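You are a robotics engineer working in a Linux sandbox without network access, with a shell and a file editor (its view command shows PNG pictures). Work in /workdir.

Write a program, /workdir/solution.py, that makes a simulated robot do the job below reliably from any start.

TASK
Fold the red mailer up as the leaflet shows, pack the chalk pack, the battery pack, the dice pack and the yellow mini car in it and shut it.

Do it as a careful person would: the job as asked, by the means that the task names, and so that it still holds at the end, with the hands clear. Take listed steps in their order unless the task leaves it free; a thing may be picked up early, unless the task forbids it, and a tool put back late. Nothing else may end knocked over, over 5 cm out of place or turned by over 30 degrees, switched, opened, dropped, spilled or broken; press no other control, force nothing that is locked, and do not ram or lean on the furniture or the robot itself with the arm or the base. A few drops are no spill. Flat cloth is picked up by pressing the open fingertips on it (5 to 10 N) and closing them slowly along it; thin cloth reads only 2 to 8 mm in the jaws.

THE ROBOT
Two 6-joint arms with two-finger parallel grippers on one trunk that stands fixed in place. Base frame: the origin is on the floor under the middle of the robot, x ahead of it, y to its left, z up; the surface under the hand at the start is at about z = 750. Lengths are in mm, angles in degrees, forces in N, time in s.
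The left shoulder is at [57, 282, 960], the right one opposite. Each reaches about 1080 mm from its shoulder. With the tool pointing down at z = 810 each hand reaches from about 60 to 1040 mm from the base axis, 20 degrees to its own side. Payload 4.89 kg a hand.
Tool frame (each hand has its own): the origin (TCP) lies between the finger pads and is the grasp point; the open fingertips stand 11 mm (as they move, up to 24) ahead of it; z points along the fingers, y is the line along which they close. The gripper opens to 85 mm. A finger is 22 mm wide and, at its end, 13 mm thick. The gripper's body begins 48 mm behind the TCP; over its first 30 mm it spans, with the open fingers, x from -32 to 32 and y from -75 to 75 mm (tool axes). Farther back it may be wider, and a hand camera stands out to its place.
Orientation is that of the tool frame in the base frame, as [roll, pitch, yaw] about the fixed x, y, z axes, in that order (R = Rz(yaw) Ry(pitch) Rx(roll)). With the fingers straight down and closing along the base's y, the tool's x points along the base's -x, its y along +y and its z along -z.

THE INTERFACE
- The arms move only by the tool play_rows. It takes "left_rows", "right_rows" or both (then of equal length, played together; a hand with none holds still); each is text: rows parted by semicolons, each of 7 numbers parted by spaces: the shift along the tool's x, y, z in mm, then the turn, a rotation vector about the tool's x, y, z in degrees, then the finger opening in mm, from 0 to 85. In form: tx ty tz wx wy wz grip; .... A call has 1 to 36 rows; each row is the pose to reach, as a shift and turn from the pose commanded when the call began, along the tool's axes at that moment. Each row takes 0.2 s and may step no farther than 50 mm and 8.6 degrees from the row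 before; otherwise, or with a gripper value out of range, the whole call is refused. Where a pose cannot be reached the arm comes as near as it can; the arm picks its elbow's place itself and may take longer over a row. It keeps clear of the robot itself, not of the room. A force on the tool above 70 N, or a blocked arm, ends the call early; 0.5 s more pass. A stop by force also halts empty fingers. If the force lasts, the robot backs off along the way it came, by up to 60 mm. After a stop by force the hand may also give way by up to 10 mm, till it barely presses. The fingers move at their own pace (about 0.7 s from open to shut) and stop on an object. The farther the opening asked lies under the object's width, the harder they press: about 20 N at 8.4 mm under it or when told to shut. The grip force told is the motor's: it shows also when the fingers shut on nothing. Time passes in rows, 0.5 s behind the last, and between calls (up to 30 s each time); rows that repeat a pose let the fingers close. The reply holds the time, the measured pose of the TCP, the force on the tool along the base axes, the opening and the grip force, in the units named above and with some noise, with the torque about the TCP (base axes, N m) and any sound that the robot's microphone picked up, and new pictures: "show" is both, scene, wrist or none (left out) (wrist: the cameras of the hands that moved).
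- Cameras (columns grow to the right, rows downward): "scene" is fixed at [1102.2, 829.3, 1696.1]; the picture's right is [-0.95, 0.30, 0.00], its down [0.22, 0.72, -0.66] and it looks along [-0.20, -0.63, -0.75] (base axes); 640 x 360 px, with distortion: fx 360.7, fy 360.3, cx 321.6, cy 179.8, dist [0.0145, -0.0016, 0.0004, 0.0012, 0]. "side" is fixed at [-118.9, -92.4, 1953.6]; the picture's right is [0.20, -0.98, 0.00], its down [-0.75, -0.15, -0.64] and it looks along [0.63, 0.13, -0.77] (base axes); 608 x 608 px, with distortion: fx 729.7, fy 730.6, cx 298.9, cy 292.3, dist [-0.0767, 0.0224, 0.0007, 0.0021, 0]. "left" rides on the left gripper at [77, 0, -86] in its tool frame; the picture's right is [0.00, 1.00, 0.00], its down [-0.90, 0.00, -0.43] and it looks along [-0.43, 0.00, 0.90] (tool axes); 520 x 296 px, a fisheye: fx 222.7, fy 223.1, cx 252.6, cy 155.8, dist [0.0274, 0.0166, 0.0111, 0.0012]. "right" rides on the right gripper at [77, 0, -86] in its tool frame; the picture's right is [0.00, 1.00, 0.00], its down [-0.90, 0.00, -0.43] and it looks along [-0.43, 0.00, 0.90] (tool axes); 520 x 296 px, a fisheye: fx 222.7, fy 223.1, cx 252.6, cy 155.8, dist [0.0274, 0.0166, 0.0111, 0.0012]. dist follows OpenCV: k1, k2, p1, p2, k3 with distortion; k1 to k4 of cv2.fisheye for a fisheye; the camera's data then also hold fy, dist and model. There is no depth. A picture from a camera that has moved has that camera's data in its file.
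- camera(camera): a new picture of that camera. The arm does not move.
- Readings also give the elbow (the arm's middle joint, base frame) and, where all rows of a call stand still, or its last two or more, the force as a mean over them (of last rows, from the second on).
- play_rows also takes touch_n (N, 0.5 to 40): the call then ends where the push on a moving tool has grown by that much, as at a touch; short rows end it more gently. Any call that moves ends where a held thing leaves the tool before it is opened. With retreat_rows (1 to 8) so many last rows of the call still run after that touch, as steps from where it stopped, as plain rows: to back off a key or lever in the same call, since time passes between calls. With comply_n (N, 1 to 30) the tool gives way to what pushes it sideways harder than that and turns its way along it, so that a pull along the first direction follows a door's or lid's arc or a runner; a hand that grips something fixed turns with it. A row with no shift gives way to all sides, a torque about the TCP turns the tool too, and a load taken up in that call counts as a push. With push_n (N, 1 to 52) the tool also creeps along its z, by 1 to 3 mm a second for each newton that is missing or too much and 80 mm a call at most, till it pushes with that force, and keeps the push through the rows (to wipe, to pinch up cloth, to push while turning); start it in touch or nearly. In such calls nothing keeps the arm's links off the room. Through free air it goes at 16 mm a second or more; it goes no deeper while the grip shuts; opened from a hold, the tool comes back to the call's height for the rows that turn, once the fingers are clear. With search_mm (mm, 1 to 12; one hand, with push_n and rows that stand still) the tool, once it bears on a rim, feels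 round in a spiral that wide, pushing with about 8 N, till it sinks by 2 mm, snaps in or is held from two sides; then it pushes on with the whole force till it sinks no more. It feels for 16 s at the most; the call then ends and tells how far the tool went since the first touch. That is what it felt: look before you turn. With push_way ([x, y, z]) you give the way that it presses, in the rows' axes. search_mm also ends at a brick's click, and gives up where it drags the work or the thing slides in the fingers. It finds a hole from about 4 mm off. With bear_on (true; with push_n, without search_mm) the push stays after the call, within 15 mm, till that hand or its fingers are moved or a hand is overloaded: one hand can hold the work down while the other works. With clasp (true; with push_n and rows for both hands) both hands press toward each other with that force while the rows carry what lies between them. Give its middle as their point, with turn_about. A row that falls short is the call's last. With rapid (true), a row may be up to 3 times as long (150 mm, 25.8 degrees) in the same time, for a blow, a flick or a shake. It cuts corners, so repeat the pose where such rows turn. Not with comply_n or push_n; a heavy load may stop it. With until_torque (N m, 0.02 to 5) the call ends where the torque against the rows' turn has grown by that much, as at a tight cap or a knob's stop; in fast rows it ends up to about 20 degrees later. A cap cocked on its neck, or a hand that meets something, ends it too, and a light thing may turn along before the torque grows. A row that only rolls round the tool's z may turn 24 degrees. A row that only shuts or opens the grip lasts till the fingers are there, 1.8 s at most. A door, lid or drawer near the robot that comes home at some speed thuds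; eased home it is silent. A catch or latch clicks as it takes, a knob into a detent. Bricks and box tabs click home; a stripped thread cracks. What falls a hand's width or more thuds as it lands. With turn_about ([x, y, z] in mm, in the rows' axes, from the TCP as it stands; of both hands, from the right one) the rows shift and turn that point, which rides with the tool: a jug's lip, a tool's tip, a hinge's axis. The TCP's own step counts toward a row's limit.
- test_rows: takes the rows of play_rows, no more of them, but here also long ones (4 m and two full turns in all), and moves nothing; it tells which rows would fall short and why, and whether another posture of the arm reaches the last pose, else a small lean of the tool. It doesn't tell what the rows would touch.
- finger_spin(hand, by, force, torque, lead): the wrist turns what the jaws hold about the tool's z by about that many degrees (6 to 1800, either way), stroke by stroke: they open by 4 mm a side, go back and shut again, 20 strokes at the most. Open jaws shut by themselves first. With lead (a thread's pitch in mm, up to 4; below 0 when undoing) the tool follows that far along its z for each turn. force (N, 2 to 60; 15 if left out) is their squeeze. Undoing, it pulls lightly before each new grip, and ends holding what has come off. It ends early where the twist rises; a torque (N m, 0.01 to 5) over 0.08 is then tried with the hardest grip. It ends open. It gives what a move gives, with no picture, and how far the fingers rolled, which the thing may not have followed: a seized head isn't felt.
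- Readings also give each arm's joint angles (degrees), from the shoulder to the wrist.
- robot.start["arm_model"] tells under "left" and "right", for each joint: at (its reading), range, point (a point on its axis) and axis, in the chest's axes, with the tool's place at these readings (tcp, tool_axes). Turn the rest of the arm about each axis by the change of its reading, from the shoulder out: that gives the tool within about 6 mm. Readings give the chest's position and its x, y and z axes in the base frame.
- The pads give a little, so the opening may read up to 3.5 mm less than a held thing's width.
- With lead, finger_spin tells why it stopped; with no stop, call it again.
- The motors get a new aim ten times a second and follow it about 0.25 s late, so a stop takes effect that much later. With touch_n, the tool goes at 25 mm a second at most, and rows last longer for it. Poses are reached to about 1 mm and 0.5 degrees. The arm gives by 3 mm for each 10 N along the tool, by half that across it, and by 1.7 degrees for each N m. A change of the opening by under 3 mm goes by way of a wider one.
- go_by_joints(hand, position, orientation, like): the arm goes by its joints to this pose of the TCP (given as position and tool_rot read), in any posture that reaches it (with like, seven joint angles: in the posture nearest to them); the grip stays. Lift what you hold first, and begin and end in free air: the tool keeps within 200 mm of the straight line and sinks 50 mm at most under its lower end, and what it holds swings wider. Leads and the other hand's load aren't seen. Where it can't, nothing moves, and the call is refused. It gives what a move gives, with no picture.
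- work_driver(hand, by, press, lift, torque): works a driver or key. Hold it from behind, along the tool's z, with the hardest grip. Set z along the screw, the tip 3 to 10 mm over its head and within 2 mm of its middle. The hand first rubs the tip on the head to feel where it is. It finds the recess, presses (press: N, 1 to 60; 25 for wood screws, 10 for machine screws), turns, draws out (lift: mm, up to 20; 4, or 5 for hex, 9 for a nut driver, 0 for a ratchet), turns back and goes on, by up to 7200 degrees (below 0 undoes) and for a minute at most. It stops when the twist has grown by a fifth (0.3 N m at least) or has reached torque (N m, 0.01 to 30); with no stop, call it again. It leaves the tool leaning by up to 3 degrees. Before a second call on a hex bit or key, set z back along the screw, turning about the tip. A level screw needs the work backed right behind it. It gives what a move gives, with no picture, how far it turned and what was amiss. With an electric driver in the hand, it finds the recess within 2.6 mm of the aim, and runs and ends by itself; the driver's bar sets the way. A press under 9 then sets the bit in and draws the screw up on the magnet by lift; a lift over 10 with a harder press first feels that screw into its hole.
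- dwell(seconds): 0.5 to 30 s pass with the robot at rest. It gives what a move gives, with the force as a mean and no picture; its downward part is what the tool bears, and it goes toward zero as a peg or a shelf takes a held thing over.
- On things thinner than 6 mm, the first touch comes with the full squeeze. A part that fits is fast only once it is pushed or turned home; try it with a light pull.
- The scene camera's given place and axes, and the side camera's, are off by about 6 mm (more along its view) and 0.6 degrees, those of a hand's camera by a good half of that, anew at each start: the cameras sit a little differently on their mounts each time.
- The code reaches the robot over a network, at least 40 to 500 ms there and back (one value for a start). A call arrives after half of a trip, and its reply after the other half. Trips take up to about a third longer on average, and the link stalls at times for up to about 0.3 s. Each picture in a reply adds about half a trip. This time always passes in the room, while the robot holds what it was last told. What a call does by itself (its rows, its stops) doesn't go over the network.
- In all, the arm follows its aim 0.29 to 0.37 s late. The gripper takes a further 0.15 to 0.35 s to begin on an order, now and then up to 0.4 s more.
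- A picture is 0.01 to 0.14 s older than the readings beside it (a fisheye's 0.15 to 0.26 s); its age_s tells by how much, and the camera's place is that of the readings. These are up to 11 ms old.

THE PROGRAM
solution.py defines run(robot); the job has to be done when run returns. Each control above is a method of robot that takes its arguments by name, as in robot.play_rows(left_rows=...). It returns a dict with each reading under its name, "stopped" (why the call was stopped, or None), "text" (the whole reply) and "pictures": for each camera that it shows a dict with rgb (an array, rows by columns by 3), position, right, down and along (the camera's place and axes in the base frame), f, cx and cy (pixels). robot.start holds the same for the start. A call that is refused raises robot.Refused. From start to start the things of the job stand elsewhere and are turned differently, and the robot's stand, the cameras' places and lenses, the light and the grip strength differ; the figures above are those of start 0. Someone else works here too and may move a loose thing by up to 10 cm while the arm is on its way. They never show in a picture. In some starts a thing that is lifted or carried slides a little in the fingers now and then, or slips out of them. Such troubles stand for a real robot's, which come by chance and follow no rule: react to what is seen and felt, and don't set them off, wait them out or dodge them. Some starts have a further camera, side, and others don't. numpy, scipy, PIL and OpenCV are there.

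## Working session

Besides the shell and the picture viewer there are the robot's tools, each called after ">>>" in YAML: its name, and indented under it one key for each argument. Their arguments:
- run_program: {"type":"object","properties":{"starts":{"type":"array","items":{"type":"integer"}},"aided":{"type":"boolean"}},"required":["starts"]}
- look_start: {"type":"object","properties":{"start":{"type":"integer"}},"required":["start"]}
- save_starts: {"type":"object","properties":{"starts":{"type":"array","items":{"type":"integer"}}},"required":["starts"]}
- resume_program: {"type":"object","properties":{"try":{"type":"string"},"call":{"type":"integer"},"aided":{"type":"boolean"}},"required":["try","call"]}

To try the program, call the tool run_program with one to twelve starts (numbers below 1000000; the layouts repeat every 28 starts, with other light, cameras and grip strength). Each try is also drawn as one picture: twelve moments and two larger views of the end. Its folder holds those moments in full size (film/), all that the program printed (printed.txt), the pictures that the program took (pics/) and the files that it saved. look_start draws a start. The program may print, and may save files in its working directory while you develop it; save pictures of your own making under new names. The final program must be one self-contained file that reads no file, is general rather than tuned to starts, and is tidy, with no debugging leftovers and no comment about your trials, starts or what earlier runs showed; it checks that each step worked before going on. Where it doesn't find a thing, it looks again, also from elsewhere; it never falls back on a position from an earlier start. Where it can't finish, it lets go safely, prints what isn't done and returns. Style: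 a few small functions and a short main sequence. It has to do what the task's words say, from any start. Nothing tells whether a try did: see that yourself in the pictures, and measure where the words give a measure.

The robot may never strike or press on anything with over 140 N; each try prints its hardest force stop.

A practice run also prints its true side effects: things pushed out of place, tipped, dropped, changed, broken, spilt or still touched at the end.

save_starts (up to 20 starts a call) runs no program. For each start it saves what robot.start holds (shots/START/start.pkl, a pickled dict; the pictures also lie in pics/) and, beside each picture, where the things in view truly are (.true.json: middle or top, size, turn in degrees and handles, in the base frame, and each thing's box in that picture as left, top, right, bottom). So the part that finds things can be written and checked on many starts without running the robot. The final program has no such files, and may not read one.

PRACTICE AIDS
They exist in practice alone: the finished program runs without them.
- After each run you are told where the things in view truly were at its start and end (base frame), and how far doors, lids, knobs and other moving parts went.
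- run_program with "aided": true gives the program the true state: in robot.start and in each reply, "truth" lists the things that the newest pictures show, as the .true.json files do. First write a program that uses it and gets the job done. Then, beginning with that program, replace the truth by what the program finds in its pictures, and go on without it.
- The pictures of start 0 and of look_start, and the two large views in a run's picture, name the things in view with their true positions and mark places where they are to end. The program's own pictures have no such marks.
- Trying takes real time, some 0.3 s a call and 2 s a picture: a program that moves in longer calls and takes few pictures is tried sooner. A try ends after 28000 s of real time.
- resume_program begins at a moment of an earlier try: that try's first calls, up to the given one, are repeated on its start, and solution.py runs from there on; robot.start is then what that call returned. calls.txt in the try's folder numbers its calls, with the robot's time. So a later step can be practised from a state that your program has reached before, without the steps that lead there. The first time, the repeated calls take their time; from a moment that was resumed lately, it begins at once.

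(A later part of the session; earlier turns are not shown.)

>>> run_program:
  starts: [19,75]
  aided: true

```text
start 19: the program ran to its end; ended at 910 s after 642 calls; force stops 0; side effects: none; picture: runs/043_start19/film.png
truly, at the start (base frame, mm): red mailer middle [685.0, 70.0, 751.0], turned -166.0 degrees; chalk pack middle [514.0, -242.0, 767.0], turned 52.0 degrees; red mailer inside top [686.0, 66.0, 753.0], turned -166.0 degrees; battery pack middle [456.0, -202.0, 767.0], turned 58.0 degrees; dice pack middle [399.0, -161.0, 768.0], turned 64.0 degrees; yellow mini car middle [571.0, -282.0, 769.0], turned 49.0 degrees; goods board middle [485.0, -222.0, 754.0], turned 55.0 degrees; red mailer right front ear middle [544.0, 123.0, 751.0], turned to -0.0 degrees (shut 90.0, open 0.0); red mailer right outer wall middle [556.0, 39.0, 751.0], turned to -0.0 degrees (shut 90.0, open 0.0); red mailer right wall top middle [524.0, 31.0, 751.0], turned to 0.0 degrees (shut 90.0, open 0.0); red mailer right inner wall middle [493.0, 24.0, 751.0], turned to 0.0 degrees (shut 90.0, open 0.0); red mailer right lid wing middle [615.0, -123.0, 751.0], turned to 0.0 degrees (shut 90.0, open 0.0); red mailer front wall middle [665.0, 154.0, 751.0], turned to 0.0 degrees (shut 90.0, open 0.0); red mailer right back ear middle [584.0, -41.0, 751.0], turned to 0.0 degrees (shut 90.0, open 0.0); red mailer back wall middle [706.0, -13.0, 751.0], turned to -0.0 degrees (shut 90.0, open 0.0); red mailer tuck flap middle [745.0, -174.0, 751.0], turned to -0.0 degrees (shut 90.0, open 0.0)
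truly, at the end (base frame, mm): red mailer middle [565.0, 125.0, 751.0], turned -97.0 degrees; chalk pack middle [572.0, 183.0, 761.0], turned 172.0 degrees; red mailer inside top [569.0, 125.0, 753.0], turned -97.0 degrees; battery pack middle [573.0, 150.0, 761.0], turned 172.0 degrees; dice pack middle [566.0, 125.0, 762.0], turned 172.0 degrees; yellow mini car middle [563.0, 85.0, 763.0], turned 172.0 degrees; red mailer tuck flap middle [506.0, 133.0, 879.0], turned to 23.9 degrees (shut 90.0, open 0.0); red mailer right lid wing middle [551.0, 36.0, 825.0], turned to 94.3 degrees (shut 90.0, open 0.0); red mailer left lid wing middle [574.0, 214.0, 825.0], turned to 96.3 degrees (shut 90.0, open 0.0); red mailer right wall top middle [553.0, 26.0, 810.0], turned to 91.6 degrees (shut 90.0, open 0.0); red mailer left wall top middle [578.0, 225.0, 810.0], turned to 93.8 degrees (shut 90.0, open 0.0); red mailer lid middle [576.0, 124.0, 842.0], turned to 53.5 degrees (shut 90.0, open 0.0); red mailer front wall middle [508.0, 133.0, 781.0], turned to 87.2 degrees (shut 90.0, open 0.0); red mailer right outer wall middle [552.0, 22.0, 781.0], turned to 89.5 degrees (shut 90.0, open 0.0); red mailer left outer wall middle [579.0, 228.0, 781.0], turned to 89.5 degrees (shut 90.0, open 0.0); red mailer right inner wall middle [553.0, 30.0, 781.0], turned to 87.8 degrees (shut 90.0, open 0.0)
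truly, parts that move: red mailer right front ear turns from 90 (shut) to 0 (open) degrees: -0 at the start, -59.1 to 156.3 on the way, 89.5 at the end; red mailer right outer wall turns from 90 (shut) to 0 (open) degrees: -0 at the start, -0.1 to 90.4 on the way, 89.5 at the end; red mailer right wall top turns from 90 (shut) to 0 (open) degrees: 0 at the start, 0 to 98.5 on the way, 91.6 at the end; red mailer right inner wall turns from 90 (shut) to 0 (open) degrees: 0 at the start, 0 to 109 on the way, 87.8 at the end; red mailer right lid wing turns from 90 (shut) to 0 (open) degrees: 0 at the start, 0 to 159 on the way, 94.3 at the end; red mailer front wall turns from 90 (shut) to 0 (open) degrees: 0 at the start, 0 to 155 on the way, 87.2 at the end; red mailer right back ear turns from 90 (shut) to 0 (open) degrees: 0 at the start, -70.8 to 152.3 on the way, 89.4 at the end; red mailer back wall turns from 90 (shut) to 0 (open) degrees: -0 at the start, -0 to 158.6 on the way, 91.3 at the end

start 75: the program ran to its end; ended at 1059 s after 601 calls; force stops 0; side effects: none; picture: runs/043_start75/film.png
truly, at the start (base frame, mm): red mailer middle [685.0, 70.0, 751.0], turned -166.0 degrees; chalk pack middle [514.0, -242.0, 767.0], turned 52.0 degrees; red mailer inside top [686.0, 66.0, 753.0], turned -166.0 degrees; battery pack middle [456.0, -202.0, 767.0], turned 58.0 degrees; dice pack middle [399.0, -161.0, 768.0], turned 64.0 degrees; yellow mini car middle [571.0, -282.0, 769.0], turned 49.0 degrees; goods board middle [485.0, -222.0, 754.0], turned 55.0 degrees; red mailer right front ear middle [544.0, 123.0, 751.0], turned to -0.0 degrees (shut 90.0, open 0.0); red mailer right outer wall middle [556.0, 39.0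, 751.0], turned to -0.0 degrees (shut 90.0, open 0.0); red mailer right wall top middle [524.0, 31.0, 751.0], turned to 0.0 degrees (shut 90.0, open 0.0); red mailer right inner wall middle [493.0, 24.0, 751.0], turned to 0.0 degrees (shut 90.0, open 0.0); red mailer front wall middle [665.0, 154.0, 751.0], turned to 0.0 degrees (shut 90.0, open 0.0); red mailer right back ear middle [584.0, -41.0, 751.0], turned to 0.0 degrees (shut 90.0, open 0.0); red mailer right lid wing middle [615.0, -123.0, 751.0], turned to 0.0 degrees (shut 90.0, open 0.0); red mailer back wall middle [706.0, -13.0, 751.0], turned to -0.0 degrees (shut 90.0, open 0.0); red mailer tuck flap middle [745.0, -174.0, 751.0], turned to -0.0 degrees (shut 90.0, open 0.0)
truly, at the end (base frame, mm): red mailer middle [492.0, 86.0, 751.0], turned -126.0 degrees; chalk pack middle [529.0, 132.0, 761.0], turned 143.0 degrees; red mailer inside top [495.0, 83.0, 753.0], turned -126.0 degrees; battery pack middle [510.0, 106.0, 761.0], turned 143.0 degrees; dice pack middle [494.0, 85.0, 762.0], turned 143.0 degrees; yellow mini car middle [471.0, 53.0, 763.0], turned 144.0 degrees; red mailer tuck flap middle [450.0, 116.0, 891.0], turned to -8.1 degrees (shut 90.0, open 0.0); red mailer right lid wing middle [438.0, 14.0, 825.0], turned to 95.5 degrees (shut 90.0, open 0.0); red mailer left lid wing middle [544.0, 158.0, 825.0], turned to 98.0 degrees (shut 90.0, open 0.0); red mailer right wall top middle [432.0, 5.0, 810.0], turned to 91.0 degrees (shut 90.0, open 0.0); red mailer left wall top middle [551.0, 166.0, 810.0], turned to 91.8 degrees (shut 90.0, open 0.0); red mailer lid middle [502.0, 78.0, 842.0], turned to 56.1 degrees (shut 90.0, open 0.0); red mailer front wall middle [445.0,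 120.0, 781.0], turned to 86.8 degrees (shut 90.0, open 0.0); red mailer left outer wall middle [553.0, 169.0, 781.0], turned to 89.5 degrees (shut 90.0, open 0.0); red mailer right outer wall middle [430.0, 2.0, 781.0], turned to 89.5 degrees (shut 90.0, open 0.0); red mailer right inner wall middle [434.0, 8.0, 781.0], turned to 88.3 degrees (shut 90.0, open 0.0)
truly, parts that move: red mailer right front ear turns from 90 (shut) to 0 (open) degrees: -0 at the start, -63.3 to 151.2 on the way, 89.5 at the end; red mailer right outer wall turns from 90 (shut) to 0 (open) degrees: -0 at the start, -0 to 90.4 on the way, 89.5 at the end; red mailer right wall top turns from 90 (shut) to 0 (open) degrees: 0 at the start, 0 to 98.5 on the way, 91 at the end; red mailer right inner wall turns from 90 (shut) to 0 (open) degrees: 0 at the start, 0 to 109.3 on the way, 88.3 at the end; red mailer front wall turns from 90 (shut) to 0 (open) degrees: 0 at the start, 0 to 156.3 on the way, 86.8 at the end; red mailer right back ear turns from 90 (shut) to 0 (open) degrees: 0 at the start, -73.3 to 146.8 on the way, 89.5 at the end; red mailer right lid wing turns from 90 (shut) to 0 (open) degrees: 0 at the start, 0 to 164.7 on the way, 95.5 at the end; red mailer back wall turns from 90 (shut) to 0 (open) degrees: -0 at the start, -0 to 159.4 on the way, 89.1 at the end
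```

```bash
cd /workdir; ls src runs | tail -60; wc -l src/*
```

```text
011_start19
012_start19
013_start19
014_start19
015_start19
016_start19
017_start19
018_start19
019_start19
020_start19
021_start19
022_start19
023_start19
024_start1
024_start19
024_start2
024_start7
025_start19
026_start19
027_start19
028_start19
029_start1
029_start19
030_start19
031_start19
032_start19
033_start19
033_start47
034_start47
035_start19
035_start47
036_start19
036_start47
037_start19
037_start75
038_start19
038_start47
039_start19
039_start47
040_start19
040_start47
041_start19
041_start47
042_start47
043_start19
043_start75

src:
10_geometry.py
20_mailer.py
30_arms.py
40_robot.py
60_plan.py
70_steps.py
80_job.py
aid.py
dev.py
fake.py
mk.sh
show.sh
  141 src/10_geometry.py
   97 src/20_mailer.py
  110 src/30_arms.py
  145 src/40_robot.py
  186 src/60_plan.py
  273 src/70_steps.py
  103 src/80_job.py
   47 src/aid.py
   30 src/dev.py
   24 src/fake.py
    2 src/mk.sh
    3 src/show.sh
 1161 total
```

```bash
cd /workdir/src; cat 10_geometry.py 20_mailer.py 30_arms.py
```

```text
"""Fold the red mailer, pack the four goods in it and shut it.

One hand pins the mailer to the table while the other works on a crease.  Before each step the mailer is
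measured in the pictures and the step is rehearsed against a model of the arms and the room; where it
would not fit, the mailer is first slid to a better place.  Units are mm, degrees, N and s.
"""
import itertools
import re
from collections import namedtuple

import cv2
import numpy as np
from scipy import ndimage
from scipy.optimize import least_squares
from scipy.spatial import cKDTree
from scipy.spatial.transform import Rotation

X, Y, Z = np.eye(3)
TABLE = 750.0
HANDS = ("left", "right")
OTHER = {"left": "right", "right": "left"}
BOTH = (1, -1)


class Trouble(Exception):
    """A step did not go as it should."""


# ---------------------------------------------------------------- geometry

def sin(degrees):
    return np.sin(np.radians(degrees))


def cos(degrees):
    return np.cos(np.radians(degrees))


def atan(y, x):
    return np.degrees(np.arctan2(y, x))


def wrap(degrees):
    return (degrees + 180) % 360 - 180


def vec(*parts):
    return np.array(parts, float)


def norm(v):
    return np.linalg.norm(v, axis=-1)


def unit(v):
    return v / norm(v)[..., None]


def dot(a, b):
    return (a * b).sum(-1)


def heading(degrees):
    return np.stack([cos(degrees), sin(degrees), 0 * degrees], -1)


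def turn(axis, degrees):
    return Rotation.from_rotvec(np.multiply.outer(degrees, axis), degrees=True).as_matrix()


def axes(z, x):
    """Axes with this z and with x as near as may be to the given one."""
    z = unit(z)
    x = unit(x - z * (x @ z))
    return np.c_[x, np.cross(z, x), z]


class Pose:
    """A place and axes; for a tool also the finger opening."""

    def __init__(self, p, R, grip=0.0):
        self.p, self.R, self.grip = np.asarray(p, float), R, grip

    def __matmul__(self, other):
        return Pose(self.p + self.R @ other.p, self.R @ other.R, other.grip)

    def inverse(self):
        return Pose(-self.R.T @ self.p, self.R.T)

    def apply(self, points):
        return self.p + points @ self.R.T

    def shifted(self, by):
        return Pose(self.p + by, self.R, self.grip)

    def backed(self, distance):
        return self.shifted(-distance * self.R[:, 2])

    def opened(self, grip):
        return Pose(self.p, self.R, grip)


WORLD = Pose((0, 0, 0), np.eye(3))


def on_table(x, y, yaw):
    return Pose((x, y, TABLE), turn(Z, yaw))


def between(poses, step=45, swing=8):
    """The poses after the first, with as many put between them as these limits ask for."""
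    rows = []
    for a, b in zip(poses, poses[1:]):
        spin = Rotation.from_matrix(a.R.T @ b.R).as_rotvec(degrees=True)
        count = int(max(norm(b.p - a.p) / step, norm(spin) / swing)) + 1
        parts = np.arange(1, count + 1) / count
        rows += [Pose(a.p + t * (b.p - a.p), a.R @ R, a.grip + t * (b.grip - a.grip))
                 for t, R in zip(parts, turn(spin, parts))]
    return rows


def finger_length(grip):
    """How far the fingertips stand ahead of the TCP."""
    return np.sqrt(57 ** 2 - (grip / 2 - 6) ** 2) - 32.7


def leaning(toward, degrees, camera):
    """Tool axes with the fingers down, the wrist tipped toward one side and the camera on another."""
    return axes(-Z * cos(degrees) - toward * sin(degrees), camera)


def tips(point, R, grip=0.0):
    """The tool pose that has the middle between the fingertips at the point."""
    return Pose(point - R[:, 2] * finger_length(grip), R, grip)


def outer_tip(point, out, lean, camera, grip=85.0):
    """The tool pose, leaning outward, that has the end of the outer finger's pad at the point."""
    across = out * cos(lean) - Z * sin(lean)
    return tips(point - across * grip / 2, leaning(out, lean, camera), grip)


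# ---------------------------------------------------------------- the mailer
# Its frame lies on the table under the middle of the base, x to the right and y toward the lid.

CARD = 2.7
HALF_DEPTH, WALL, LID, WING_ROOT = 56.6, 58.5, 109.4, 91.8
SIDE = {1: "right", -1: "left"}
Panel = namedtuple("Panel", "parent hinge out outline")


def cut_blank():
    """The panels of the flat blank, each with the crease on which it hangs."""
    def mirrored(half):
        return half + [(-x, y) for x, y in reversed(half)]

    def strip(x0, y0, x1, y1):
        return [(x0, -y0), (x1, -y1), (x1, y1), (x0, y0)]

    panels = {
        "base": Panel(None, None, None, mirrored([(103.2, -56.6), (103.2, 56.6)])),
        "front wall": Panel("base", -56.6 * Y, -Y, mirrored([(100, -56.6), (100, -115), (10, -115), (7, -107)])),
        "back wall": Panel("base", 56.6 * Y, Y, mirrored([(100, 56.6), (100, 115.1)])),
        "lid": Panel("back wall", 115.1 * Y, Y, mirrored([(91.8, 115.1), (91.8, 224.5)])),
        "tuck flap": Panel("lid", 224.5 * Y, Y, mirrored([(87, 224.5), (84, 256), (78, 270), (64, 276)])),
    }
    ear = [(100, 58.5), (150, 60), (150, 98), (125, 112), (100, 113.5)]
    wing = [(91.8, 117), (105, 122), (121, 137), (137, 164), (137, 199), (91.8, 217)]
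    for s, side in SIDE.items():
        for name, parent, x, outline in (
                ("front ear", "front wall", 100, [(x, -y) for x, y in ear]),
                ("back ear", "back wall", 100, ear),
                ("lid wing", "lid", WING_ROOT, wing),
                ("outer wall", "base", 103.2, strip(103.2, 56.6, 162.3, 56.6)),
                ("wall top", f"{side} outer wall", 162.3, strip(162.3, 52.5, 169.1, 52.5)),
                ("inner wall", f"{side} wall top", 169.1, strip(169.1, 52.5, 225, 50))):
            panels[f"{side} {name}"] = Panel(parent, s * x * X, s * X, [(s * x, y) for x, y in outline])
    return panels


def along_outline(outline, spacing):
    corners = np.array(outline + outline[:1], float)
    return np.vstack([np.linspace(a, b, int(norm(b - a) / spacing) + 1, endpoint=False)
                      for a, b in zip(corners, corners[1:])])


def over_face(outline, spacing):
    rim = along_outline(outline, spacing)
    return np.vstack([rim, (rim[::2] + rim.mean(0)) / 2, rim.mean(0)])


def at_height(points, z):
    return np.c_[points, np.full(len(points), z)]


PANELS = cut_blank()
FACES = {name: at_height(over_face(panel.outline, 25), CARD / 2) for name, panel in PANELS.items()}


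def folded(angles):
    """The pose of each panel in the mailer's frame, for these angles of the creases."""
    poses = {"base": WORLD}
    for name, panel in list(PANELS.items())[1:]:
        R = turn(np.cross(panel.out, Z), angles.get(name, 0.0))
        hinge = panel.hinge + Z * CARD / 2
        poses[name] = poses[panel.parent] @ Pose(hinge - R @ hinge, R)
    return poses


class Mailer:
    """Where the mailer lies (x, y, yaw) and how far each of its creases is folded."""

    def __init__(self, place=(0, 0, 0), angles=()):
        self.place = vec(*place)
        self.angles = {**dict.fromkeys(list(PANELS)[1:], 0.0), **dict(angles)}

    @property
    def frame(self):
        return on_table(*self.place)

    def bent(self, angles):
        return Mailer(self.place, {**self.angles, **angles})

    def points(self):
        """Points all over the card, in the mailer's frame."""
        return np.vstack([pose.apply(FACES[name]) for name, pose in folded(self.angles).items()])

    @property
    def lid_lean(self):
        """How far the lid leans back from upright."""
        return 90 - self.angles["back wall"] - self.angles["lid"]

    def lid_axes(self, lean):
        """The middle of the lid's hinge, the way up the lid and the way out of its inner face, at this lean."""
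        wall = self.angles["back wall"]
        hinge = vec(0, HALF_DEPTH + WALL * cos(wall), CARD / 2 + WALL * sin(wall))
        return hinge, vec(0, sin(lean), cos(lean)), vec(0, -cos(lean), sin(lean))


# ---------------------------------------------------------------- the arms and the room as solids

UPPER_ARM, FOREARM, WRIST_LINK, WRIST_OFFSET, WRIST_TO_TCP = 425.0, 392.2, 100.0, 134.0, 242.0
SHOULDER = {"left": vec(60, 420, 960), "right": vec(60, -420, 960)}
ARM_RADII = vec(62, 62, 62, 62, 50, 50, 50, 58, 46, 46, 48, 44, 42)
TOOL_RADII = vec(11, 11, 16, 16, 34, 34, 42, 24)
RADII = np.r_[ARM_RADII, TOOL_RADII]
ARM, TOOL = slice(0, len(ARM_RADII)), slice(len(ARM_RADII), None)
Posture = namedtuple("Posture", "balls slack")


def tool_balls(grip):
    """Centres of balls that fill the gripper and its camera, in the tool's frame."""
    finger, tip = grip / 2 + 5, finger_length(grip)
    return np.array([(0, finger, tip - 11), (0, -finger, tip - 11), (0, finger + 8, tip - 42),
                     (0, -finger - 8, tip - 42), (0, 38, -72), (0, -38, -72), (0, 0, -120), (77, 0, -90)])


def posture(name, poses, places=None):
    """An arm along a path, which is given in the base frame or else in the mailer's at each of the places.

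    Gives the centres of balls that fill the arm and how far it stays from its limits, by place and pose.
    """
    origin, spin = np.zeros((1, 3)), np.eye(3)[None]
    if places is not None:
        origin, spin = at_height(places[:, :2], TABLE), turn(Z, places[:, 2])
    p = origin[:, None] + np.array([pose.p for pose in poses]) @ spin.transpose(0, 2, 1)
    R = spin[:, None] @ np.array([pose.R for pose in poses])
    hand, shoulder, z = (1 if name == "right" else -1), SHOULDER[name], R[..., 2]
    wrist = p - WRIST_TO_TCP * z
    reach = wrist - shoulder
    radius = np.maximum(norm(reach[..., :2]), WRIST_OFFSET)
    out = heading(atan(reach[..., 1], reach[..., 0]) - hand * np.degrees(np.arcsin(WRIST_OFFSET / radius)))
    inward = hand * np.cross(Z, out)
    pitch = atan(dot(z, out), -z[..., 2])[..., None]
    link = out * cos(pitch) + Z * sin(pitch)
    knuckle = wrist - WRIST_LINK * link
    far, high = dot(knuckle - shoulder, out), knuckle[..., 2] - shoulder[2]
    span = np.hypot(far, high)
    bend = np.degrees(np.arccos(np.clip((span ** 2 - UPPER_ARM ** 2 - FOREARM ** 2) / (2 * UPPER_ARM * FOREARM), -1, 1)))
    lift = atan(far, high) - atan(FOREARM * sin(bend), UPPER_ARM + FOREARM * cos(bend))
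    elbow = shoulder + UPPER_ARM * (out * sin(lift)[..., None] + Z * cos(lift)[..., None])
    cuff = knuckle - 127 * inward
    roll = atan(-dot(R[..., 0], np.cross(z, link)), -dot(R[..., 0], link))
    slack = np.min([UPPER_ARM + FOREARM - span, radius - WRIST_OFFSET - 50, 4 * (160 - bend), 4 * (lift + 90),
                    4 * (lift + bend + pitch[..., 0] + 60), 4 * (174 - abs(roll)), 400 * (.93 - abs(dot(z, inward))),
                    cuff[..., 2] - TABLE - 73], 0)
    slack[:, 1:][abs(np.diff(roll)) > 180] = -100
    arm = [shoulder + 138 * inward + t * (elbow - shoulder) for t in (0, .5, 1)]
    arm += [elbow + t * (cuff - elbow) for t in (0, .3, .55, .8, 1)]
    arm += [knuckle - 20 * link, knuckle + 30 * link, wrist - 20 * z, wrist + 30 * z, wrist + 80 * z]
    tool = p[..., None, :] + np.array([tool_balls(pose.grip) for pose in poses]) @ R.swapaxes(-1, -2)
    return Posture(np.concatenate([np.stack(arm, -2), tool], -2).astype(np.float32), slack)


def gap_between(balls, still):
    """The least gap, by place, between an arm on its path and the other at rest.

    The two tools are drawn too stout for close work, and the steps see to it that they pass each other.
    """
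    squares = dot(balls, balls)[..., None] + dot(still, still)[..., None, :] - 2 * balls @ still.swapaxes(-1, -2)
    gaps = np.sqrt(np.maximum(squares.min(-3), 0)) - RADII[:, None] - RADII
    gaps[..., TOOL, TOOL] += 30
    return gaps.min((-1, -2))


class Solid:
    """A convex solid, bounded by planes, each given as a point and an outward normal."""

    def __init__(self, *planes):
        self.normals = np.array([normal for _, normal in planes], np.float32)
        self.offsets = np.array([point @ normal for point, normal in planes], np.float32)

    def distance(self, points):
        return (self.normals @ points.reshape(-1, 3).T - self.offsets[:, None]).max(0).reshape(points.shape[:-1])


def block(frame, size):
    """A block that stands on the frame's origin."""
    sides = [(frame.apply(s * axis * half), frame.R @ (s * axis))
             for axis, half in ((X, size[0] / 2), (Y, size[1] / 2)) for s in BOTH]
    return Solid(*sides, (frame.apply(Z * size[2]), Z))


class Room:
    """What the arms and the mailer have to keep clear of, and the table edge that the mailer must not pass."""

    def __init__(self, table, wall, leaflet, board):
        self.table, self.wall, self.leaflet, self.board = table, wall, leaflet, board

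    def gap(self, points, radii=0.0):
        stand = block(on_table(0, 0, 0), (380, 1160, 60))
        board = block(on_table(*self.board), (150, 300, 32))
        return np.min([solid.distance(points) for solid in (self.wall, self.leaflet, stand, board)], 0) - radii

    def margin(self, arm):
        """How far an arm stays from its limits and from the room, by place."""
        return np.minimum(arm.slack, self.gap(arm.balls, RADII).min(-1)).min(-1)

    def mailer_margin(self, mailer, places):
        """How far the mailer stays from other things and its base from the table's edge, by place."""
        def margin(some):
            frames = at_height(some[:, :2], TABLE)[:, None], turn(Z, some[:, 2]).transpose(0, 2, 1)
            support = -self.table.distance(frames[0] + FACES["base"] @ frames[1]).max(-1)
            return np.minimum(self.gap(frames[0] + points @ frames[1]).min(-1), support)

        points = mailer.points()
        return np.hstack([margin(places[i:i + 500]) for i in range(0, len(places), 500)])
```

```bash
cd /workdir/src; cat 40_robot.py 60_plan.py
```

```text
# ---------------------------------------------------------------- moving the hands

class Rig:
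    """The robot, its latest readings and what is known of the room and the mailer."""

    def __init__(self, robot):
        self.robot, self.readings, self.heard = robot, dict(robot.start), ""
        self.room, self.mailer = None, Mailer()
        self.hands = {name: Hand(self, name) for name in HANDS}

    def call(self, control, **arguments):
        reply = getattr(self.robot, control)(**arguments)
        self.readings.update(reply)
        self.heard += " ".join(re.findall(r"heard:.*", reply["text"]))
        return reply


class Hand:
    """One hand.  Poses and directions are in the mailer's frame unless another is named."""

    def __init__(self, rig, name):
        self.rig, self.name = rig, name
        self.aim = self.measured().opened(min(self.opening, 85))

    def reading(self, what):
        return np.array(self.rig.readings[f"{self.name}_{what}"], float)

    @property
    def opening(self):
        return float(self.reading("opening"))

    @property
    def here(self):
        return self.rig.mailer.frame.inverse() @ self.aim

    def measured(self):
        return Pose(self.reading("position"), Rotation.from_euler("xyz", self.reading("tool_rot"), True).as_matrix())

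    def felt(self, direction):
        """The force on the tool along a direction."""
        return self.reading("wrist_force") @ self.rig.mailer.frame.R @ direction

    def take_stock(self):
        """Work out the commanded pose anew from the measured one and from how the arm gives under load."""
        pose = self.measured()
        load = pose.R.T @ self.reading("wrist_force")
        give = load * (.17, .17, .3) if norm(load) > 2.5 else np.zeros(3)
        self.aim = pose.shifted(-pose.R @ give).opened(self.aim.grip)

    def row_text(self, pose):
        step = self.aim.inverse() @ pose
        numbers = (*step.p, *Rotation.from_matrix(step.R).as_rotvec(degrees=True), np.clip(pose.grip, 0, 85))
        return " ".join(f"{number:.2f}" for number in numbers)

    def play(self, rows, **options):
        """Play rows in the base frame, in as many calls as it takes.  Tells whether a touch ended them."""
        while rows:
            near = itertools.takewhile(lambda row: np.trace(self.aim.R.T @ row.R) > -.7, rows[:36])
            count = max(1, len(list(near)))
            text = "; ".join(map(self.row_text, rows[:count]))
            stopped = self.rig.call("play_rows", **{f"{self.name}_rows": text}, **options)["stopped"]
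            self.aim = rows[count - 1]
            if stopped or "push_n" in options:
                self.take_stock()
            if stopped and "held thing left" in stopped:
                done = int(re.search(r"row (\d+)", stopped).group(1))
                rows = between([self.aim, rows[done - 1]]) + rows[done:]
            elif stopped and "touch_n" in options:
                return True
            elif stopped:
                raise Trouble(f"the {self.name} arm was stopped: {stopped}")
            else:
                rows = rows[count:]
        return False

    def move(self, *poses, step=45, hold=0, frame=None, **options):
        frame = frame or self.rig.mailer.frame
        rows = between([self.aim] + [frame @ pose for pose in poses], step)
        return self.play(rows + rows[-1:] * hold, **options)

    def arrive(self, *poses, frame=None):
        """Move through free air and make sure of where the hand has come to."""
        self.move(*poses, frame=frame)
        goal = self.aim
        self.take_stock()
        if norm(self.aim.p - goal.p) > 3.5:
            self.move(goal, frame=WORLD)
            self.take_stock()
        self.require(norm(self.aim.p - goal.p) < 7, f"the {self.name} hand fell short")

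    def travel(self, pose, frame=None):
        """Go to a pose in free air by a way that is clear of everything."""
        goal = (frame or self.rig.mailer.frame) @ pose
        self.arrive(*clear_way(self.rig, self.name, goal), frame=WORLD)

    def grip(self, opening, hold=2):
        self.move(self.here.opened(opening), hold=hold)

    def press(self, force, rows=6, keep=False):
        """Press straight down; with keep, go on pressing while the other hand works."""
        way = [float(part) for part in self.aim.R.T @ -Z]
        self.play([self.aim] * rows, push_n=force, push_way=way, **({"bear_on": True} if keep else {}))

    def ease_off(self):
        self.move(self.measured().shifted(Z * 18).opened(self.aim.grip), frame=WORLD)
        self.take_stock()

    def wait(self, seconds):
        self.rig.call("dwell", seconds=seconds)

    def look(self):
        find_mailer(self.rig)

    def require(self, condition, complaint):
        if not condition:
            raise Trouble(complaint)


class Rehearsal:
    """Stands in for a hand: notes the poses that a step asks for and has everything go well."""

    opening = 0.0

    def __init__(self):
        self.poses = []

    @property
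    def here(self):
        return self.poses[-1]

    def move(self, *poses, **options):
        self.poses += poses
        return True

    arrive = travel = move

    def felt(self, direction):
        return 20.0

    def nothing(self, *arguments, **options):
        pass

    grip = press = ease_off = wait = look = require = nothing


# ---------------------------------------------------------------- planning

Way = namedtuple("Way", "hand work pin")
Step = namedtuple("Step", "title ways result done")
ENOUGH, PLENTY = 8.0, 40.0


def standing(rig, name):
    return posture(name, [rig.hands[name].aim]).balls


def free_gaps(rig, name, poses):
    """For each pose of a path in free air, the least gap to limits, room, table, mailer and other arm."""
    arm = posture(name, poses)
    balls = arm.balls[0]
    card = cKDTree(rig.mailer.frame.apply(rig.mailer.points())).query(balls)[0]
    gaps = np.min([rig.room.gap(balls), card, balls[..., 2] - TABLE + 10], 0) - RADII
    other = gap_between(balls[:, None], standing(rig, OTHER[name]))
    return np.min([arm.slack[0], gaps.min(-1), other - 10], 0)


def arched_path(start, goal, bulge, laps):
    """Poses from start to goal: the wrist bulges out on the way and the tool rolls by so many laps more."""
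    def twist(R):
        rest = axes(R[:, 2], X).T @ R
        return atan(rest[1, 0], rest[0, 0])

    roll = wrap(twist(goal.R) - twist(start.R)) + 360 * laps
    first, last = start.backed(WRIST_TO_TCP), goal.backed(WRIST_TO_TCP)
    knots = [(0, 0), *((t, 1) for t in np.linspace(0, 1, 6 + int(abs(roll) / 30))), (1, 0)]
    poses = []
    for t, out in knots:
        R = axes((1 - t) * start.R[:, 2] + t * goal.R[:, 2], X) @ turn(Z, twist(start.R) + t * roll)
        wrist = Pose((1 - t) * first.p + t * last.p + out * bulge, R, start.grip + t * (goal.grip - start.grip))
        poses.append(wrist.backed(-WRIST_TO_TCP))
    return poses


def clear_way(rig, name, goal):
    """The shortest of several arched paths to the goal that keeps clear of everything."""
    start = rig.hands[name].aim
    home = unit((SHOULDER[name] - (start.p + goal.p) / 2) * (1, 1, 0))
    wanted = min(25, *free_gaps(rig, name, [start]), *free_gaps(rig, name, [goal])) - 4
    bulges = [up * Z + back * home for up in (0, 50, 110, 180, 260) for back in (0, 70, 160, -90)]
    best = (-np.inf, None)
    for bulge, laps in itertools.product(sorted(bulges, key=norm), (0, 1, -1)):
        path = arched_path(start, goal, bulge, laps)
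        gap = free_gaps(rig, name, between(path, 30, 20)).min()
        best = max(best, (gap, path), key=lambda pair: pair[0])
        if gap >= wanted:
            break
    if best[0] < min(wanted, 0) - 5:
        raise Trouble(f"no clear way for the {name} hand")
    return best[1]


def viewpoint(target, bearing, tilt, distance):
    """The tool pose whose camera looks at the target from this side, tilt and distance."""
    R = leaning(heading(bearing), tilt - 10, heading(bearing))
    eye = target + distance * (heading(bearing) * sin(tilt) + Z * cos(tilt))
    return Pose(eye - R @ (77, 0, -86), R, 85)


def go_to_first(rig, name, poses, suits=lambda pose: True):
    """Take the hand to the first of the poses that suits and that it can get to."""
    for pose in poses:
        if free_gaps(rig, name, [pose])[0] > 25 and suits(pose):
            try:
                path = clear_way(rig, name, pose)
            except Trouble:
                continue
            rig.hands[name].arrive(*path, frame=WORLD)
            return True
    return False


def watch(rig, name, suits=lambda pose: True):
    """Take the hand to its own side of the mailer, with its camera on it."""
    target = rig.mailer.frame.apply(vec(0, 30, 40))
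    home = SHOULDER[name] - target
    outward = -1 if name == "left" else 1
    views = itertools.product((440, 540, 660), (10, -10, 30, -30, 55, -55, 80, -80), (42, 28, 55))
    return go_to_first(rig, name, (viewpoint(target, atan(home[1], home[0]) + outward * aside, tilt, distance)
                                   for distance, aside, tilt in views), suits)


def make_room(rig, name, path):
    """Get the other hand out of the way of this one's path, which is given in the base frame."""
    other, balls = OTHER[name], posture(name, path).balls

    def clear(pose):
        return gap_between(balls, posture(other, [pose]).balls)[0] > 35

    if not clear(rig.hands[other].aim) and not watch(rig, other, clear):
        bearings = vec(0, 30, 60, 90) * (1 if other == "left" else -1)
        parks = [Pose(SHOULDER[other] + 380 * heading(b) + 150 * Z, axes(-Z, -heading(b)), 85) for b in bearings]
        if not go_to_first(rig, other, parks, clear):
            raise Trouble(f"the {other} hand cannot make room")


def rehearse(work, mailer):
    """The poses that tell whether a piece of work fits."""
    hand = Rehearsal()
    work(hand, mailer)
    kept = hand.poses[:1]
    for pose in hand.poses:
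        marks = np.array([(0, 0, -WRIST_TO_TCP), (80, 0, 0)])
        if min(norm(pose.apply(marks) - seen.apply(marks)).max() for seen in kept) > 22:
            kept.append(pose)
    return kept


def rate_ways(room, step, mailer, places):
    """The margin that each way of doing a step leaves, by way and place."""
    paths = {id(way.work): rehearse(way.work, mailer) for way in {id(way.work): way for way in step.ways}.values()}

    def rate(some):
        arms, margins = {}, []

        def arm(name, path):
            if (name, id(path)) not in arms:
                held = posture(name, path, some)
                arms[name, id(path)] = held.balls, np.minimum(room.margin(held), PLENTY)
            return arms[name, id(path)]

        for way in step.ways:
            worker, margin = arm(way.hand, paths[id(way.work)])
            if way.pin:
                holder, holder_margin = arm(OTHER[way.hand], way.pin)
                margin = np.minimum(margin, holder_margin)
                fits = margin > 0
                margin[fits] = np.minimum(margin[fits], gap_between(worker[fits], holder[fits, -1:]) + 10)
            margins.append(margin)
        return margins

    return np.hstack([rate(places[i:i + 150]) for i in range(0, len(places), 150)])


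def ways_that_fit(rig, step):
    """The ways in which a step can be done where the mailer lies, the roomiest first."""
    margins = rate_ways(rig.room, step, rig.mailer, rig.mailer.place[None])[:, 0]
    return [step.ways[i] for i in np.argsort(-margins, kind="stable") if margins[i] > ENOUGH]


def better_places(rig, steps):
    """Places for the mailer, first those at which the most of the coming steps fit well."""
    x, y, yaw = rig.mailer.place
    grid = itertools.product(np.arange(-360, 361, 20), np.arange(-360, 361, 20), np.arange(-180, 180, 10))
    places = np.array(list(grid), float) + (x, y, yaw)
    score = -norm(places[:, :2] - (x, y)) / 100 - abs(places[:, 2] - yaw) / 30
    live = np.flatnonzero(np.max([norm(places[:, :2] - SHOULDER[name][:2]) for name in HANDS], 0) < 1050)
    fitting, mailer = live[:0], rig.mailer
    for step in steps:
        after = mailer.bent(step.result)
        live = live[np.minimum(*(rig.room.mailer_margin(shape, places[live]) for shape in (mailer, after))) > 15]
        live = np.random.default_rng(0).permutation(live)[:3000]
        if not len(live):
            break
        margins = rate_ways(rig.room, step, mailer, places[live]).max(0)
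        live, margins = live[margins > 2 * ENOUGH], margins[margins > 2 * ENOUGH]
        if not len(live):
            break
        score[live] += 20 + margins / 2
        fitting, mailer = fitting if len(fitting) else live, after
    return places[fitting[np.argsort(-score[fitting])]]


def slide_plan(rig, place, grips):
    """A hand, a grip and a row of places by which the mailer can be slid to the given one, or None."""
    start = rig.mailer.place
    t = (1 - np.cos(np.linspace(0, np.pi, int(max(norm(place[:2] - start[:2]) / 8, abs(place[2] - start[2]) / 2.5)) + 3))) / 2
    least = min(5, rig.room.mailer_margin(rig.mailer, start[None])[0] - 1)
    for power in (1, 3, 1 / 3):
        track = start + np.c_[t, t, t ** power] * (place - start)
        if rig.room.mailer_margin(rig.mailer, track).min() < least:
            continue
        options = []
        for name, (above, grip) in itertools.product(HANDS, grips):
            path = [on_table(*start) @ above, *(on_table(*at) @ grip for at in track), on_table(*place) @ above]
            options.append((rig.room.margin(posture(name, path))[0], name, path))
        margin, name, path = max(options, key=lambda option: option[0])
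        if margin > ENOUGH:
            return name, path
    return None
```

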